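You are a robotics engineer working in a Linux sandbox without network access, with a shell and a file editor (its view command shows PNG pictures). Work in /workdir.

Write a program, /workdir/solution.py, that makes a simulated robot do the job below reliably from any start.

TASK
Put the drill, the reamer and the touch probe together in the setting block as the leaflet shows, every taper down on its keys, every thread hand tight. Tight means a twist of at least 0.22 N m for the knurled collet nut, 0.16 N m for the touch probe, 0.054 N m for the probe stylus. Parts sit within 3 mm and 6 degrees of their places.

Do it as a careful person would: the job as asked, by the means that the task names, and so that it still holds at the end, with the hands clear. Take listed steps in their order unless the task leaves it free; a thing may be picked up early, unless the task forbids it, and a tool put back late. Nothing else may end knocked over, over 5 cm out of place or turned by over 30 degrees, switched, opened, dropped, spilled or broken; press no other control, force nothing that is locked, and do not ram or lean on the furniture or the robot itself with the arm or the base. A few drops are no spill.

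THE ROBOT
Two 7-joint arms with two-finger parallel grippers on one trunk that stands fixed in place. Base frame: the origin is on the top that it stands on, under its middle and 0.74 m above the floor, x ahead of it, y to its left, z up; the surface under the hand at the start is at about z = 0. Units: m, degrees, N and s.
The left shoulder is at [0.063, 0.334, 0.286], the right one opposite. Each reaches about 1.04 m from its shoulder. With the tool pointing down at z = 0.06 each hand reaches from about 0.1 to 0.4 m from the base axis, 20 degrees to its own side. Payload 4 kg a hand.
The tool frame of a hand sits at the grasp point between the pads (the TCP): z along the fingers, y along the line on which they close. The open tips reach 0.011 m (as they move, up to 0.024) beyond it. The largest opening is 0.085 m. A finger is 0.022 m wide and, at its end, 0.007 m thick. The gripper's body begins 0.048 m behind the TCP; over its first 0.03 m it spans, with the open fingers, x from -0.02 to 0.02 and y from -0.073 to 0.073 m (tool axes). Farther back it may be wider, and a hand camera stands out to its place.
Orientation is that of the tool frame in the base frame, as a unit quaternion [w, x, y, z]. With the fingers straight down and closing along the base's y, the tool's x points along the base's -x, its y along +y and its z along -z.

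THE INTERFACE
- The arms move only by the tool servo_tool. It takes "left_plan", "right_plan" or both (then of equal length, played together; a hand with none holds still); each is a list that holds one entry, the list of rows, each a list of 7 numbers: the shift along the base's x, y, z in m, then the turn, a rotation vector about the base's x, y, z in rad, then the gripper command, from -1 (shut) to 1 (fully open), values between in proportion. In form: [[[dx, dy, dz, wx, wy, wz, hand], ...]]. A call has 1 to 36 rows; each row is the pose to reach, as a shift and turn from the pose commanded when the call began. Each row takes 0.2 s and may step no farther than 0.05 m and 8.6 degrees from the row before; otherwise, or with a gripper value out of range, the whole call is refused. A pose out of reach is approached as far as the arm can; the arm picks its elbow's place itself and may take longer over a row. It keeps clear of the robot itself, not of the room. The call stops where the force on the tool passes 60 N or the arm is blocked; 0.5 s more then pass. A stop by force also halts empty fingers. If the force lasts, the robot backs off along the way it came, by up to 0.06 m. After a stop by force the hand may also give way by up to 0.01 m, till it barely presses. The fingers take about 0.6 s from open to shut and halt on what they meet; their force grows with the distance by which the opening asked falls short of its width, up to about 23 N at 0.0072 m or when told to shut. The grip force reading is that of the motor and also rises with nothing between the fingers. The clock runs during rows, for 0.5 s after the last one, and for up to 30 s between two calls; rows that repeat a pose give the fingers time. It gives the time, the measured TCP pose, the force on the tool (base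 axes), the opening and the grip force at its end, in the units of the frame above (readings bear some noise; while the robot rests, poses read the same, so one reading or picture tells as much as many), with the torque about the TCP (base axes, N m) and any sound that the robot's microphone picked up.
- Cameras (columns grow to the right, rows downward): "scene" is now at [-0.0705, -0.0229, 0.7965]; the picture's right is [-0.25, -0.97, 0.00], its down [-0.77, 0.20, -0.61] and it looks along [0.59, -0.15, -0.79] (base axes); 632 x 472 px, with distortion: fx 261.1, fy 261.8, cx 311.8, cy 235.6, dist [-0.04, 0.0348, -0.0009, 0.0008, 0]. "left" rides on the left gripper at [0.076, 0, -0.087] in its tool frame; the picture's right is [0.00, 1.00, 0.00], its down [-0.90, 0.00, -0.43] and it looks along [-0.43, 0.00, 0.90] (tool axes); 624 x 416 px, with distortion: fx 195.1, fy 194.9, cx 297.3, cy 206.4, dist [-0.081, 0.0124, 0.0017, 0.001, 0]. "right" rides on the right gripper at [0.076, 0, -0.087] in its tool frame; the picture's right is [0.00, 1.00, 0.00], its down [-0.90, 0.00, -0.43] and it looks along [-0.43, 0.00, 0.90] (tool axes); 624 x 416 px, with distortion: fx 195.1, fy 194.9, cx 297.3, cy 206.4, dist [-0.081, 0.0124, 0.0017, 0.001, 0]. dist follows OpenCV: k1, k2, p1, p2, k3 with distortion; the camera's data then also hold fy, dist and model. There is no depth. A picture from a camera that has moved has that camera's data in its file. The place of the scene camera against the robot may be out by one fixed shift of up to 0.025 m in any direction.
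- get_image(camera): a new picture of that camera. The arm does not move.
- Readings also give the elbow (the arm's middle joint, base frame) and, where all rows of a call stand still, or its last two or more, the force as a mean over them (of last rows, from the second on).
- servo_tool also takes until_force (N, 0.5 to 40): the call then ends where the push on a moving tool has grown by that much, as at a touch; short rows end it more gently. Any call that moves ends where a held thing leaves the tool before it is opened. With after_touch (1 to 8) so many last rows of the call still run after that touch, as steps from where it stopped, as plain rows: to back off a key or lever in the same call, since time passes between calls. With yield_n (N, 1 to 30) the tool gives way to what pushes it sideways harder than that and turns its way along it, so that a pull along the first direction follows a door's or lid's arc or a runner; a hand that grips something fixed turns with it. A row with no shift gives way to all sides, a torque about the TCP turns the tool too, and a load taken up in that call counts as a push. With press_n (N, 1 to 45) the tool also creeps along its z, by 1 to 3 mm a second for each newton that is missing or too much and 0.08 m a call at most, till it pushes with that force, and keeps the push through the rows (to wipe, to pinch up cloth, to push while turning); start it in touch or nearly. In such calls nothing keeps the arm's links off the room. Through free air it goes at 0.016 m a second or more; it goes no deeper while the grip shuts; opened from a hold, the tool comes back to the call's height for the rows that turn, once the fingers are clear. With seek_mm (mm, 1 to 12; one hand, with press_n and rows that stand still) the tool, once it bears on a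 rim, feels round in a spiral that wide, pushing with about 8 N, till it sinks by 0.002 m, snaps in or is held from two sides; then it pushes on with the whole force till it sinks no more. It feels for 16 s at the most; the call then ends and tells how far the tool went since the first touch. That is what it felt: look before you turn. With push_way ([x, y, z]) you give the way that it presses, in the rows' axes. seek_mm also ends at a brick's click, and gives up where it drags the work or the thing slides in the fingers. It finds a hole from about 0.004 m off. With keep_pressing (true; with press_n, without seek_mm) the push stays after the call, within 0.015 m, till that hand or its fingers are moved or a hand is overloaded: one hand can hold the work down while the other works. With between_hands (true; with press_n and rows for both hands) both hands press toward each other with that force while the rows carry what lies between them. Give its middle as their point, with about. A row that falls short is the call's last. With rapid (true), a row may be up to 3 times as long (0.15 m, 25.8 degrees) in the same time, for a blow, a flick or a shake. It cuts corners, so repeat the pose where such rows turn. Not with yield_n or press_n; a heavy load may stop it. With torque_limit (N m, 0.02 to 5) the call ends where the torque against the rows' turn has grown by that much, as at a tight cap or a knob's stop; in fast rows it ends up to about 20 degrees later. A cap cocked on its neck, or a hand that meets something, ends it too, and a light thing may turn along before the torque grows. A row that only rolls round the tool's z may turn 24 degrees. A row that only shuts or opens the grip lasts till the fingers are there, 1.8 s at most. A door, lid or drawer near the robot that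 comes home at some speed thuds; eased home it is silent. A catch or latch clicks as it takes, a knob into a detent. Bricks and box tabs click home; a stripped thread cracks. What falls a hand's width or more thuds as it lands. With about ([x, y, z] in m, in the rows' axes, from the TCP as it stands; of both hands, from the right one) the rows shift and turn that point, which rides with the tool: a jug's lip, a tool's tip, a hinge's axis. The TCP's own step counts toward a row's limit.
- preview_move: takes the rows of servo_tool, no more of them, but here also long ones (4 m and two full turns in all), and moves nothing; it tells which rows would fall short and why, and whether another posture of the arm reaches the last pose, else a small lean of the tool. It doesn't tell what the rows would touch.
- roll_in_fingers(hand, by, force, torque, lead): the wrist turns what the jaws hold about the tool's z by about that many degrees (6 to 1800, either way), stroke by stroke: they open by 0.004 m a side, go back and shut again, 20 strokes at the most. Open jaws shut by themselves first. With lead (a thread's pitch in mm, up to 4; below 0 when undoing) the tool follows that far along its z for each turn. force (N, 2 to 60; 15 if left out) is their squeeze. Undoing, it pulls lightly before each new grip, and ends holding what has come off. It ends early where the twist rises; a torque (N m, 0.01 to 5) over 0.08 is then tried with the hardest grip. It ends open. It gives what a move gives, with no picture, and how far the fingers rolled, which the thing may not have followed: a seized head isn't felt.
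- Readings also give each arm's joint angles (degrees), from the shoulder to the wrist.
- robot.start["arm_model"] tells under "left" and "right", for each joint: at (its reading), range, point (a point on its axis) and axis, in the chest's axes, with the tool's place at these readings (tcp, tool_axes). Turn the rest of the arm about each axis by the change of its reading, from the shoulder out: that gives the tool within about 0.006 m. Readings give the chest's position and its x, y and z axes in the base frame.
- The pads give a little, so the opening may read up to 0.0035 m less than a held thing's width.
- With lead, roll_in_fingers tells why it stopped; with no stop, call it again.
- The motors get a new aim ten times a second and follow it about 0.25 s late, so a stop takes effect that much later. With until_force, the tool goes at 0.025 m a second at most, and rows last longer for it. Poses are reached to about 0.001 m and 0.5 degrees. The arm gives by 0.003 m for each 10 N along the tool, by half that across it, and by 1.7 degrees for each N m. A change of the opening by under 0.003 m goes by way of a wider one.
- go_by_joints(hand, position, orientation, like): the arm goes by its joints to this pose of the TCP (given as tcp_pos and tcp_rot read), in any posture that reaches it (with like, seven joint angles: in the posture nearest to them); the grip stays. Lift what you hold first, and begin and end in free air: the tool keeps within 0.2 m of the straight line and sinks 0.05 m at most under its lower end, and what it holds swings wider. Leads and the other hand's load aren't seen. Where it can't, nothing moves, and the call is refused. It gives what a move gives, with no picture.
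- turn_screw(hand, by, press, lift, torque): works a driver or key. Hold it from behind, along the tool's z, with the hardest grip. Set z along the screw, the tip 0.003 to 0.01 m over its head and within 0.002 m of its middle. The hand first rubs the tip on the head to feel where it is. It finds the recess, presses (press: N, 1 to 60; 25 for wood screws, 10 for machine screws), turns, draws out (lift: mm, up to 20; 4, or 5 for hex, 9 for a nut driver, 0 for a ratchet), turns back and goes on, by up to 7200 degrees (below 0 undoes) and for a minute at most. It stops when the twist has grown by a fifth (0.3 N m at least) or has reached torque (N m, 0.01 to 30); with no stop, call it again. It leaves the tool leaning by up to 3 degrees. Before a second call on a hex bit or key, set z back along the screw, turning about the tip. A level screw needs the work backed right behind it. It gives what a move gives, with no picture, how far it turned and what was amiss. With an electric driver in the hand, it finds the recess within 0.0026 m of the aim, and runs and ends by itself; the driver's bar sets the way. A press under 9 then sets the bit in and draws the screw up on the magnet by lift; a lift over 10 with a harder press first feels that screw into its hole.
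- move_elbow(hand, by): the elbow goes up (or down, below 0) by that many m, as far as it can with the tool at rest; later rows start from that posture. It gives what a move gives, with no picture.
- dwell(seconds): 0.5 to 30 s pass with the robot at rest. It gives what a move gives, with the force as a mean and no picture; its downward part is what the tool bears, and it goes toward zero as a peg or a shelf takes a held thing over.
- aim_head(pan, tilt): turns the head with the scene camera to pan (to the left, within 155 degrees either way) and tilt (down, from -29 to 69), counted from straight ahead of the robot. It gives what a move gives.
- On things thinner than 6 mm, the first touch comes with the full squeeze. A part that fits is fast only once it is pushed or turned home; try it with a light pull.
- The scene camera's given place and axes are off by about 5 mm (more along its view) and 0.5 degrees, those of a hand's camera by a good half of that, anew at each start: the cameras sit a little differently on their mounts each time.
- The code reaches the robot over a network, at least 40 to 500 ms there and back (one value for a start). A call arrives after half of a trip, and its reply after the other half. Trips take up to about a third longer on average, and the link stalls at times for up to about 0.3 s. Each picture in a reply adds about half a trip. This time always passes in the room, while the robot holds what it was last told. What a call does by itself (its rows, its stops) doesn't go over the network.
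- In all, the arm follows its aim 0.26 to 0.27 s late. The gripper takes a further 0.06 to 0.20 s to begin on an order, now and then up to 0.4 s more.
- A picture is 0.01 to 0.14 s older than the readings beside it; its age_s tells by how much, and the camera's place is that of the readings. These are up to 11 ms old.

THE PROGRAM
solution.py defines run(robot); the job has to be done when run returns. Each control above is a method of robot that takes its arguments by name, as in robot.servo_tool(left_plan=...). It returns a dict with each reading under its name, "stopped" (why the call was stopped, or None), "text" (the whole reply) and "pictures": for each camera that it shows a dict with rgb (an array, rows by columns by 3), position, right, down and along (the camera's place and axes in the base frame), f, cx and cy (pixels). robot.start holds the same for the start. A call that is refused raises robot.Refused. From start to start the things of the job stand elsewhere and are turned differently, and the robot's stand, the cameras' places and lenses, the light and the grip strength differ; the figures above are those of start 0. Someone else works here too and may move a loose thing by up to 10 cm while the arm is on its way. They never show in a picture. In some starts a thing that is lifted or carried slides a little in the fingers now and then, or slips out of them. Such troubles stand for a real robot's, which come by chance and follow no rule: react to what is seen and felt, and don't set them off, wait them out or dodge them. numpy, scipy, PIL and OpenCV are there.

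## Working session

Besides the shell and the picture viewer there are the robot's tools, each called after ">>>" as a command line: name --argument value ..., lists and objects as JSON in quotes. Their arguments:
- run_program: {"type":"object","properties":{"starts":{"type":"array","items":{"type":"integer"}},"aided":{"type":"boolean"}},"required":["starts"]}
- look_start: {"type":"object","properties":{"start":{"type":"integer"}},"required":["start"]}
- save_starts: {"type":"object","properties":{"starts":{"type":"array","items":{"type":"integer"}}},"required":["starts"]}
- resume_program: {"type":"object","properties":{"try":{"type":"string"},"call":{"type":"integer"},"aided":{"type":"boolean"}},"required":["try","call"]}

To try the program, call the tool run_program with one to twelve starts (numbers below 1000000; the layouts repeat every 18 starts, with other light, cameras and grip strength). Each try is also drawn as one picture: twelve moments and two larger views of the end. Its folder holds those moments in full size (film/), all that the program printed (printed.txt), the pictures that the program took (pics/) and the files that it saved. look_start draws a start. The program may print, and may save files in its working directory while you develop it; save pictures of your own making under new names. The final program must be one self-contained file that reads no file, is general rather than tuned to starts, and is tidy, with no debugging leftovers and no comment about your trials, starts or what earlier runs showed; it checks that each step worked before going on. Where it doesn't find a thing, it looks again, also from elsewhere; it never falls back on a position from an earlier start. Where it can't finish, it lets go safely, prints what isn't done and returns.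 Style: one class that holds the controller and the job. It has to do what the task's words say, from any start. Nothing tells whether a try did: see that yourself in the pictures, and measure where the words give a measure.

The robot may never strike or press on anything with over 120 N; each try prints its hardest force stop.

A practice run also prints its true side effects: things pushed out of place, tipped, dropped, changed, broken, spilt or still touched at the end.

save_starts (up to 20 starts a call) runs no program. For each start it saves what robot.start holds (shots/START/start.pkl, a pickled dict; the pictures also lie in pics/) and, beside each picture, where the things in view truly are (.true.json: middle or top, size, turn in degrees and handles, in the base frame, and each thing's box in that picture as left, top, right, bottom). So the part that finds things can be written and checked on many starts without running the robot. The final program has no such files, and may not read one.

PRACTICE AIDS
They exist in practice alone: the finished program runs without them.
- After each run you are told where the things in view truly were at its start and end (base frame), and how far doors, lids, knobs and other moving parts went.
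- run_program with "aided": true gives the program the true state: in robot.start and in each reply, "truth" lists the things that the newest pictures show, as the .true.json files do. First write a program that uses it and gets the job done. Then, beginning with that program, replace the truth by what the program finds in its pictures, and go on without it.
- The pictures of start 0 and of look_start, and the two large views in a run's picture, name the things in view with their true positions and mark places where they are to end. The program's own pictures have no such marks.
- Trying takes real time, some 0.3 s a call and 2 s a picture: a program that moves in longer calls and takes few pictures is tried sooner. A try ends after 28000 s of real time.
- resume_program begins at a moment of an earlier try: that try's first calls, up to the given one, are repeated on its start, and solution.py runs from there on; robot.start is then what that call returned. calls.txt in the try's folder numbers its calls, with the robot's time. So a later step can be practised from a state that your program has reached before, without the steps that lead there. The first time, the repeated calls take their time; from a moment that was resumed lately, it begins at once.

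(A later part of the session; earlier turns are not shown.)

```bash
                part.socket = socket
                return
        self.shift(hand, (seat.clear + 0.02 - self.carry_pose(hand)[0][2]) * UP, step=0.01)
        raise Setback(f"the {part.kind} does not go in")

    def twist(self, hand):
        """Turns a holder till it drops over its keys, or a thread till it is tight."""
        part = self.held[hand]
        part.twists += 1
        if part.kind in HOLDERS:
            self.shift(hand, np.zeros(3), -np.radians(180) * UP, press_n=6, torque_limit=0.15)
            return
        pitch, torque = THREADS[part.kind]
        for degrees in (1260, 540):
            reply = self.call("roll_in_fingers", hand=hand, by=degrees, lead=pitch, torque=torque)
            self.opening[hand] = self.gap(hand)
            part.tight = "torque asked" in (reply["stopped"] or "")
            if reply["stopped"]:
                break

    # ------------------------------------------------------------ the job

    def fetch(self, kind, socket):
        """Gets a part of a kind into a hand, in a grip that suits its seat; moves what is in the way first."""
        loose = [part for part in self.parts if part.kind == kind and part.socket is None]
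        if all(part.pos is None for part in loose):
            self.hunt(loose[0])
        loose, targets = [part for part in loose if part.pos is not None], self.seat_target(kind, socket)
        plans = [(plan, part) for part in loose if (plan := self.plan(part, targets))]
        if plans:
            plan, part = min(plans, key=lambda pair: pair[0].total)
            return self.pick_up(part, plan, partial(self.plan, part, targets))
        near = [part for part in self.parts if part.pos is not None and part.socket is None and self.shape(part) == part.kind]
        for part in sorted(near, key=lambda part: norm(part.pos - loose[0].pos))[:4]:
            plan = self.plan_aside(part)
            if plan:
                plan = self.pick_up(part, plan, partial(self.plan_aside, part))
                if plan:
                    self.set_down(plan.hand, plan.targets)
                return None
        raise Setback(f"the {kind} cannot be gripped where it is")

    def pick_up(self, part, plan, replan):
        """Looks at a part closely, plans anew and lifts it; returns the plan, or None if things have changed."""
        self.use(plan.hand)
        views = self.observe(plan.hand, part)
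        plan = views and (replan([plan.hand]) or replan())
        if not plan:
            return None
        print("   plan", part.kind, plan.hand, plan.grip.tilt, round(plan.grip.cost, 1), round(plan.opening, 3), round(plan.total, 1))  # DEBUG
        self.use(plan.hand)
        self.take(part, plan, views)
        self.lift(plan.hand)
        return plan

    def regrip(self, part):
        """Grips a part on its socket from above."""
        grip = next(grip for grip in grips_of(part.kind) if grip.tilt == 0)
        for hand in (self.active, OTHER[self.active]):
            plan = self.plan_pick(hand, part, grip, 180 if part.kind in HOLDERS else 20)
            if plan:
                self.use(hand)
                self.take(part, plan)
                return
        raise Setback(f"the {part.kind} cannot be reached on its socket")

    def advance(self, kind, socket):
        """Does what is next for one part of the job; tells whether that part is done."""
        part = next((part for part in self.parts if part.kind == kind and part.socket == socket), None)
        if part and not self.held[self.active]:
            self.measure(self.active, part)
            if part.socket is None:
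                return False
            part.done = part.pos[2] < SEATS[kind].home + 0.0022 and (part.tight or kind not in THREADS)
            if part.done:
                return True
            self.regrip(part)
            if part.pos[2] > SEATS[kind].entered or kind not in (*HOLDERS, *THREADS):
                self.lift(self.active)
        if not self.held[self.active] and not self.fetch(kind, socket):
            return False
        hand = self.active
        part = self.held[hand]
        if part.socket is None:
            self.insert(hand, socket)
        if part.grip.tilt == 0 and kind in (*HOLDERS, *THREADS):
            self.twist(hand)
        self.release(hand)
        return False

    def recover(self):
        """After a setback: sees what the hand still holds, and gets it clear of the things round it."""
        hand = self.active
        part, (pos, rot) = self.held[hand], self.pose(hand)
        if part and abs(self.gap(hand) - part.grip.width + 0.0005) > 0.0035:
            self.held[hand] = None
            if part.socket is None and norm(part.pos - self.carry_pose_of(part, pos, rot)) > 0.02:
                self.lose(part, pos)
            self.fingers(hand, part.grip.width + RELEASE)
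        if self.room(hand, self.joints(hand), self.things()) < 0.015:
            self.shift(hand, 0.05 * (UP if self.held[hand] else -rot[:, 2]), step=0.01, until_force=15)

    def carry_pose_of(self, part, pos, rot):
        return pos + rot @ part.grip.pos

    def install(self, kind, socket):
        """Works on one part of the job till it is seen to be done, through a number of setbacks."""
        trouble = "it does not come home"
        for _ in range(12):
            try:
                print("==", kind, socket, self.state["t"])  # DEBUG
                if self.advance(kind, socket):
                    return
            except (Setback, self.robot.Refused) as setback:
                trouble = setback
                print("SETBACK", setback)  # DEBUG
                self.recover()
        raise Setback(f"the {kind} of socket {socket + 1}: {trouble}")

    def work_through(self):
        self.explore()
        for step in STEPS:
            for kind, socket in step:
                self.install(kind, socket)
        self.park(self.active)
EOF
python - <<'EOF'
s=open('/workdir/dev/c_motion.py').read()
s=s.replace("def room(self, hand, q, solids, opening=None, load=None):\n        \"\"\"How much room (m) the arm has in each posture, beyond the allowances that its links need.\"\"\"",
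"def room(self, hand, q, solids, opening=None, load=None, alone=False):\n        \"\"\"How much room (m) the arm has in each posture, beyond its links' allowances; alone: the other arm will make way.\"\"\"")
s=s.replace("robot = self.trunk + self.arm_solids(OTHER[hand])","robot = self.trunk + self.arm_solids(OTHER[hand])[:1 if alone and OTHER[hand] not in self.parked else None]")
s=s.replace("Returns (cost, index of the chain, posture at its first pose, posture at its last), or None.","Returns its cost, its index and the postures at its first and last pose, or None.")
s=s.replace("return cost[best], index[best], way[best, 0], way[best, -1]","return Thing(cost=cost[best], index=index[best], first=way[best, 0], last=way[best, -1])")
s=s.replace('''    def unhindered(self, hand, reply):
        if reply["stopped"]:
            raise Setback(f"the {hand} arm was {reply['stopped']}")''','''    def unhindered(self, hand, reply):
        if reply["stopped"]:
            raise Setback(f"the {hand} arm stopped: {reply['stopped']}")''')
a=s.index("    def settle("); b=s.index("    def fingers(")
s=s[:a]+s[b:]
open('/workdir/dev/c_motion.py','w').write(s)

s=open('/workdir/dev/b_parts.py').read()
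s=s.replace("LEAFLET = turn","LANDMARKS = {\"block\": [(\"socket\", (x, 0, 0.0777)) for x in SOCKETS], \"carrier\": [(\"cup\", (0, y, 0.074)) for y in CUPS]}\nLEAFLET = turn")
s=s.replace("WALL = 0.39",'HOLDERS = ("chuck", "shank")\nHOVER, LIFT, RELEASE = 0.06, 0.09, 0.014\nWALL = 0.39')
s=s.replace('''def fixture_solids(''','''def upright(axis):
    return abs(axis[2]) > 0.9999


def has_room(kind, pos, axis, solids):
    """Whether a part could be at a pose without reaching into the solids."""
    return clearance(part_spheres(kind, pos, axis), solids) > -max(0.003, 0.3 * HULLS[kind][:, 2].max())


def fixture_solids(''')
open('/workdir/dev/b_parts.py','w').write(s)

s=open('/workdir/dev/d_vision.py').read()
a=s.index("def sag(kind"); b=s.index("def part_sums(")
s=s[:a]+'''def sags(kind, axis):
    """How far below its middle each rim of a round thing reaches when its axis points one way or another."""
    h, r = section(kind)[:2]
    rise = np.asarray(axis)[..., 2:]
    return r * np.sqrt(np.maximum(1 - rise ** 2, 0)) - (h - middle_of(kind)) * rise


def bustle(views, points):
    """How rich in edges the views are at some points."""
    edges, seen = np.sum([[seen_at(view, cv2.GaussianBlur(image, (0, 0), 2.5), points)
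                           for image in (norm(view.maps[0][..., :2]), view.open)] for view in views], 0)
    return edges / (seen + 0.15 * np.sqrt(len(views)))


'''+s[b:]
a=s.index("def judge("); b=s.index("def fit_part(")
s=s[:a]+'''def judge(kind, views, pos, axis, doubt=1.0):
    """The score of one pose of a part."""
    return merit(part_sums(kind, views, pos[None], axis[None], 0, 160, (pos, axis)), doubt, 0.25)[0]


def in_sight(kind, view, pos, axis):
    """The share of a part that a view would show."""
    return match_round(view, kind, pos[None], axis[None], 0, 160, (pos, axis))[0, 3:5].sum()


'''+s[b:]
s=s.replace("if judge(kind, [view], pos, axis)[1] > 0.05]","if in_sight(kind, view, pos, axis) > 0.05]")
s=s.replace("(sag(kind, axes) - sag(kind, axis))[:, None]","(sags(kind, axes).max(-1) - sags(kind, axis).max())[:, None]")
s+='''

def fit_loose(kind, views, pos, axis, spread, levels):
    """Refines the pose of a part that stands or lies about."""
    def unlikely(p, a):
        air = p[:, 2] + middle_of(kind) * a[:, 2] - sags(kind, a).max(-1)
        return 40 * np.maximum(-air, 0) + 0.01 * ramp(air, 0, 0.002)

    if upright(axis):
        return fit_part(kind, views, pos, axis, shifts((X, Y), spread), levels)
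    return fit_part(kind, views, pos, axis, shifts((X, Y, UP), spread) + leans(across(axis), 25 * spread), levels, unlikely)
'''
open('/workdir/dev/d_vision.py','w').write(s)

s=open('/workdir/dev/dbg.py').read()
s+='''
_NAMES={'chuck':'collet chuck','shank':'probe shank','collet':'collet','nut':'knurled collet nut','probe':'touch probe','drill':'twist drill','reamer':'reamer','stylus':'probe stylus'}
def _miss(self,part,pos=None,axis=None,rot=np.eye(3)):
    pos=part.pos if pos is None else pos; axis=part.axis if axis is None else axis
    m=pos+middle_of(part.kind)*axis
    ts=[t for t in self.state.get('truth',[]) if t['name']==_NAMES[part.kind]]
    if not ts: return f'at {(m*1000).round(1).tolist()} tilt {angle_between(axis,UP):.0f}'
    t=min(ts,key=lambda t:norm(m-t['centre']))
    return f"err {((m-t['centre'])@rot*1000).round(1).tolist()} tilt {angle_between(axis,UP):.0f}/{t['tilt']}"
Job.miss=_miss
'''
s=s.replace("parts=self.parts, held=self.held)","parts=self.parts, held=self.held, opening=self.opening, active=self.active)")
open('/workdir/dev/dbg.py','w').write(s)
EOF
cat > e9.py <<'EOF'

def run(robot):
    j=Job(robot)
    t=time.process_time()
    try: j.work_through()
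    except Exception: say(traceback.format_exc()[-700:])
    say('done',sum(p.done for p in j.parts),'cpu',round(time.process_time()-t),'t',j.state['t'],'setbacks',open('log.txt').read().count('SETBACK'))
EOF
python - <<'EOF'
s=open('/workdir/dev/off.py').read()
s=s.replace("np.set_printoptions(precision=4, suppress=True, linewidth=200)","np.set_printoptions(precision=4, suppress=True, linewidth=200)\n_d=open('/workdir/dev/dbg.py').read(); exec(_d[_d.index('_NAMES='):])")
s=s.replace("j.find_fixtures(views); j.calibrate(views); pickle","j.find_fixtures(views); j.calibrate(views); j.find_fixtures(views,0.036); pickle")
s=s.replace("return kind,*j.fit_loose(","return kind,*fit_loose(")
s=s.replace("    return j,views,list(truth.values())","    j.state['truth']=list(truth.values())\n    return j,views,list(truth.values())")
open('/workdir/dev/off.py','w').write(s)
EOF
rm /tmp/*.cal
cat > t6.py <<'EOF'
from off import *
for run in [RUNS[int(i)] for i in sys.argv[1:]]:
    print(run); j,views,truth=ready(run); t0=time.time()
    j.find_parts(views,j.work,.55,.33)
    print('RES',run,round(time.time()-t0),' | '.join(f"{p.kind[:3]} {j.miss(p)[4:].replace(', ',',').replace(' tilt','') if p.pos is not None else 'MISSING'}" for p in j.parts))
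    pickle.dump(j.parts,open(f'/tmp/{run}.parts','wb'))
EOF
(python t6.py 0 1 2 3 4 5 > /tmp/a.txt 2>&1 &  python t6.py 6 7 8 9 10 11 > /tmp/b.txt 2>&1; wait); head -40 /tmp/a.txt; cat /tmp/a.txt /tmp/b.txt | grep "^RES\|Error"
```

```text
016_start0
block 0.5673667644667745
carrier [ 0.1452 -0.0646 -0.7931] 0.7005453139319451
leaflet [ 0.7419 -0.2397 -0.7913] 0.7800229908706902
board [ 0.5031 -0.4574 -0.7186] 0.6943789878798443
calibration 48 0.19786440616204207 [-0.9827  0.2277 -4.4223  2.5528 -3.4442  3.3322  1.6453  0.9476 -2.4663  3.2741 -1.117   0.3728]
calibration 48 0.19976394218841476 [-0.804   0.5987 -4.6219  1.8935 -2.867   3.7393  1.7875  1.1393 -2.5984  2.9364 -0.861   0.5073]
carrier [ 0.1432 -0.064  -0.7834] 0.7941315926992389
leaflet [ 0.7427 -0.2387 -0.7923] 0.7935333164575754
board [ 0.505  -0.4593 -0.7055] 0.7981378807333359
   hole drill 0.4 [ 0.5441 -0.4132  0.004 ]
   hole reamer 0.27 [ 0.5051 -0.4587  0.004 ]
   hole reamer 0.23 [ 0.5443 -0.4135  0.004 ]
   hole stylus 0.22 [ 0.4666 -0.5045  0.016 ]
   hole stylus 0.13 [ 0.5068 -0.4592  0.016 ]
   hole stylus 0.1 [ 0.5453 -0.413   0.016 ]
   hole reamer 0.06 [ 0.4626 -0.5025  0.004 ]
   hole drill 0.03 [ 0.5054 -0.4589  0.004 ]
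   hole drill -0.11 [ 0.464  -0.5027  0.004 ]
   found chuck 0.22 err [2.0, 0.2, -0.1] tilt 89/88
   found chuck 0.2 err [2.2, 2.0, 0.9] tilt 93/89
   found nut 0.54 err [0.3, 0.1, -0.5] tilt 0/0
   found nut 0.53 err [0.6, -0.0, -0.5] tilt 0/0
   found probe 0.39 err [0.8, -0.5, 0.0] tilt 0/0
   found shank 0.1 err [0.6, -0.2, 1.4] tilt 75/75
   found collet 0.26 err [0.6, -0.8, 0.0] tilt 0/0
   found collet 0.2 err [0.3, -0.7, 0.0] tilt 0/0
RES 016_start0 30 chu [2.2,2.0,0.9] 93/89 | chu [2.0,0.2,-0.1] 89/88 | sha [0.6,-0.2,1.4] 75/75 | col [0.3,-0.7,0.0] 0/0 | col [0.6,-0.8,0.0] 0/0 | dri [1.1,-0.2,-0.5] 0/0 | rea [0.1,0.3,-0.0] 0/0 | nut [0.6,-0.0,-0.5] 0/0 | nut [0.3,0.1,-0.5] 0/0 | pro [0.8,-0.5,0.0] 0/0 | sty [0.6,0.5,0.3] 0/0
016_start4
block 0.4438666998801285
carrier [ 0.2924  0.5458 -1.741 ] 0.5597536049666905
leaflet [ 0.5599 -0.0324 -1.563 ] 0.7246372939353234
board [ 0.2801 -0.0308 -1.9967] 0.6736784964155824
calibration 44 0.2412190857743034 [-1.5138 -2.0299 -3.8202 -0.6251 -2.1295  1.2051 -0.0726  0.258  -6.5388 -2.4345 -6.4082  4.5114]
calibration 45 0.20980749433068568 [-1.3635 -2.0172 -3.9032 -0.0305 -1.4582  0.9349  0.2687  0.2239 -7.6777 -1.0106 -4.5109  4.5848]
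carrier [ 0.2903  0.551  -1.7649] 0.7637370628103584
leaflet [ 0.5583 -0.03   -1.5668] 0.7822361836083007
board [ 0.2798 -0.0319 -2.0064] 0.8379348128561885
   hole drill 0.39 [ 0.3339 -0.057   0.004 ]
   hole stylus 0.24 [ 0.2254 -0.0065  0.016 ]
RES 016_start0 30 chu [2.2,2.0,0.9] 93/89 | chu [2.0,0.2,-0.1] 89/88 | sha [0.6,-0.2,1.4] 75/75 | col [0.3,-0.7,0.0] 0/0 | col [0.6,-0.8,0.0] 0/0 | dri [1.1,-0.2,-0.5] 0/0 | rea [0.1,0.3,-0.0] 0/0 | nut [0.6,-0.0,-0.5] 0/0 | nut [0.3,0.1,-0.5] 0/0 | pro [0.8,-0.5,0.0] 0/0 | sty [0.6,0.5,0.3] 0/0
RES 016_start4 26 chu [1.5,0.4,0.0] 90/89 | chu [0.4,-0.2,-0.1] 89/89 | sha [-0.2,-0.3,0.7] 74/74 | col [0.1,-0.7,0.0] 0/0 | col [0.3,-0.5,0.0] 0/0 | dri [-0.1,-1.0,-0.5] 0/0 | rea [1.0,0.0,-0.0] 0/0 | nut [0.1,-1.2,-0.5] 0/0 | nut [0.2,-0.4,-0.5] 0/0 | pro [0.1,-0.5,0.0] 0/0 | sty [0.4,-0.5,0.3] 0/0
RES 016_start7 23 chu [0.2,-0.8,1.0] 93/91 | chu [2.3,0.0,1.5] 78/75 | sha [-0.7,-1.3,0.3] 74/74 | col [-0.7,-1.4,0.0] 0/0 | col [-0.6,-0.8,0.6] 84/83 | dri [-0.0,-0.8,-0.5] 0/0 | rea [-0.8,-0.7,-0.0] 0/0 | nut [-0.8,-1.3,-0.5] 0/0 | nut [0.1,-0.5,-0.5] 0/0 | pro [-0.8,-1.6,0.0] 0/0 | sty [0.0,-0.9,0.3] 0/0
RES 016_start9 22 chu [-0.1,0.5,-0.1] 89/89 | chu [-0.7,-1.0,1.0] 95/93 | sha [0.3,0.1,-0.3] 88/89 | col [-0.2,-0.6,0.0] 0/0 | col [0.5,-0.3,0.0] 0/0 | dri [-0.2,-0.4,-0.5] 0/0 | rea [0.5,-0.2,-0.0] 0/0 | nut [0.5,0.3,-0.5] 0/0 | nut [0.8,-0.4,-0.5] 0/0 | pro [0.2,-0.3,0.0] 0/0 | sty [0.1,-0.5,0.3] 0/0
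RES 017_start1 22 chu [-0.8,-1.7,0.7] 85/82 | chu [-1.7,-1.5,0.4] 91/89 | sha [-0.0,-1.6,2.9] 80/75 | col [-1.2,-0.2,0.0] 0/0 | col [0.1,0.1,0.0] 0/0 | dri [-0.8,0.2,-0.5] 0/0 | rea [-0.8,0.4,-0.0] 0/0 | nut [0.2,0.1,-0.5] 0/0 | nut [-0.5,-0.5,-0.5] 0/0 | pro [-0.9,-0.3,0.0] 0/0 | sty [0.9,-0.3,0.3] 0/0
RES 017_start2 22 chu [-0.5,-0.3,-0.1] 89/88 | chu [-1.2,0.6,0.3] 91/90 | sha [-0.2,0.5,1.3] 74/75 | col [-0.7,0.9,0.0] 0/0 | col [-1.2,1.1,0.0] 0/0 | dri [-0.5,0.7,-0.5] 0/0 | rea [0.4,1.0,-0.0] 0/0 | nut [-0.5,1.3,-0.5] 0/0 | nut [-0.7,0.4,-0.5] 0/0 | pro [-1.2,0.6,0.0] 0/0 | sty [-0.1,1.3,0.3] 0/0
RES 017_start3 35 chu [0.8,-0.9,-0.1] 89/89 | chu [2.1,0.2,0.6] 91/90 | sha [-0.5,-0.3,1.2] 75/74 | col [1.2,0.2,0.0] 0/0 | col [-0.3,-0.1,0.0] 0/0 | dri [0.8,0.5,-0.5] 0/0 | rea [0.2,-0.2,-0.0] 0/0 | nut [0.4,-0.2,-0.5] 0/0 | nut [0.1,-0.5,-0.5] 0/0 | pro [0.6,0.5,0.0] 0/0 | sty [0.4,-0.0,0.3] 0/0
RES 017_start5 24 chu [-1.8,-0.7,0.1] 90/89 | chu [-1.1,1.0,0.0] 90/90 | sha [-1.4,-0.4,0.4] 74/74 | col [-1.2,-0.8,0.0] 0/0 | col [-0.2,-0.2,0.0] 0/0 | dri [-1.1,-0.3,-0.5] 0/0 | rea [0.2,-0.7,-0.0] 0/0 | nut [-0.7,-0.0,-0.5] 0/0 | nut [-1.3,0.2,-0.5] 0/0 | pro [-0.5,-0.3,0.0] 0/0 | sty [-0.5,-0.3,0.3] 0/0
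RES 017_start6 24 chu [0.7,0.1,-0.0] 90/89 | chu [-1.2,-0.1,0.6] 86/86 | sha [-0.5,-1.0,0.3] 74/74 | col [-0.4,-1.5,0.0] 0/0 | col [-0.8,-1.0,0.0] 0/0 | dri [-0.6,-0.8,-0.5] 0/0 | rea [-0.0,-1.1,-0.0] 0/0 | nut [-0.2,-1.1,-0.5] 0/0 | nut [-0.0,-1.0,-0.5] 0/0 | pro [-0.3,-0.5,0.0] 0/0 | sty [-0.2,-1.3,0.3] 0/0
RES 017_start8 20 chu [-0.2,-1.3,-0.0] 90/89 | chu [-0.5,-0.6,-0.0] 90/88 | sha [1.2,-0.5,0.9] 73/74 | col [0.0,-0.7,0.0] 0/0 | col [0.8,-0.2,0.0] 0/0 | dri [0.3,-0.7,-0.5] 0/0 | rea [0.4,0.0,-0.0] 0/0 | nut [0.1,-0.4,-0.5] 0/0 | nut [0.1,-0.6,-0.5] 0/0 | pro [-0.1,0.1,0.0] 0/0 | sty [1.3,-0.3,0.3] 0/0
RES 017_start10 16 chu [-0.6,-0.7,-0.1] 74/74 | chu [-1.5,-1.0,0.1] 89/89 | sha [-0.1,-1.0,0.3] 74/74 | col [-0.2,-1.9,0.0] 0/0 | col [0.2,-1.5,0.0] 0/0 | dri [-0.0,-1.2,-0.5] 0/0 | rea [-0.7,-0.1,-0.0] 0/0 | nut [0.5,-1.4,-0.5] 0/0 | nut [-0.4,-1.2,-0.5] 0/0 | pro [0.3,-1.3,0.0] 0/0 | sty [0.5,-0.7,0.3] 0/0
RES 017_start11 14 chu [-1.0,0.1,1.2] 76/75 | chu [-1.6,-1.9,-0.0] 90/88 | sha [1.5,-1.4,0.8] 76/74 | col [-0.1,-1.3,0.0] 0/0 | col [0.1,-1.2,0.0] 0/0 | dri [1.3,-1.6,-0.5] 0/0 | rea [0.3,-0.7,-0.0] 0/0 | nut [0.3,-1.2,-0.5] 0/0 | nut [0.0,-1.3,-0.5] 0/0 | pro [-0.1,-0.7,0.0] 0/0 | sty [0.1,-1.2,0.3] 0/0
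```

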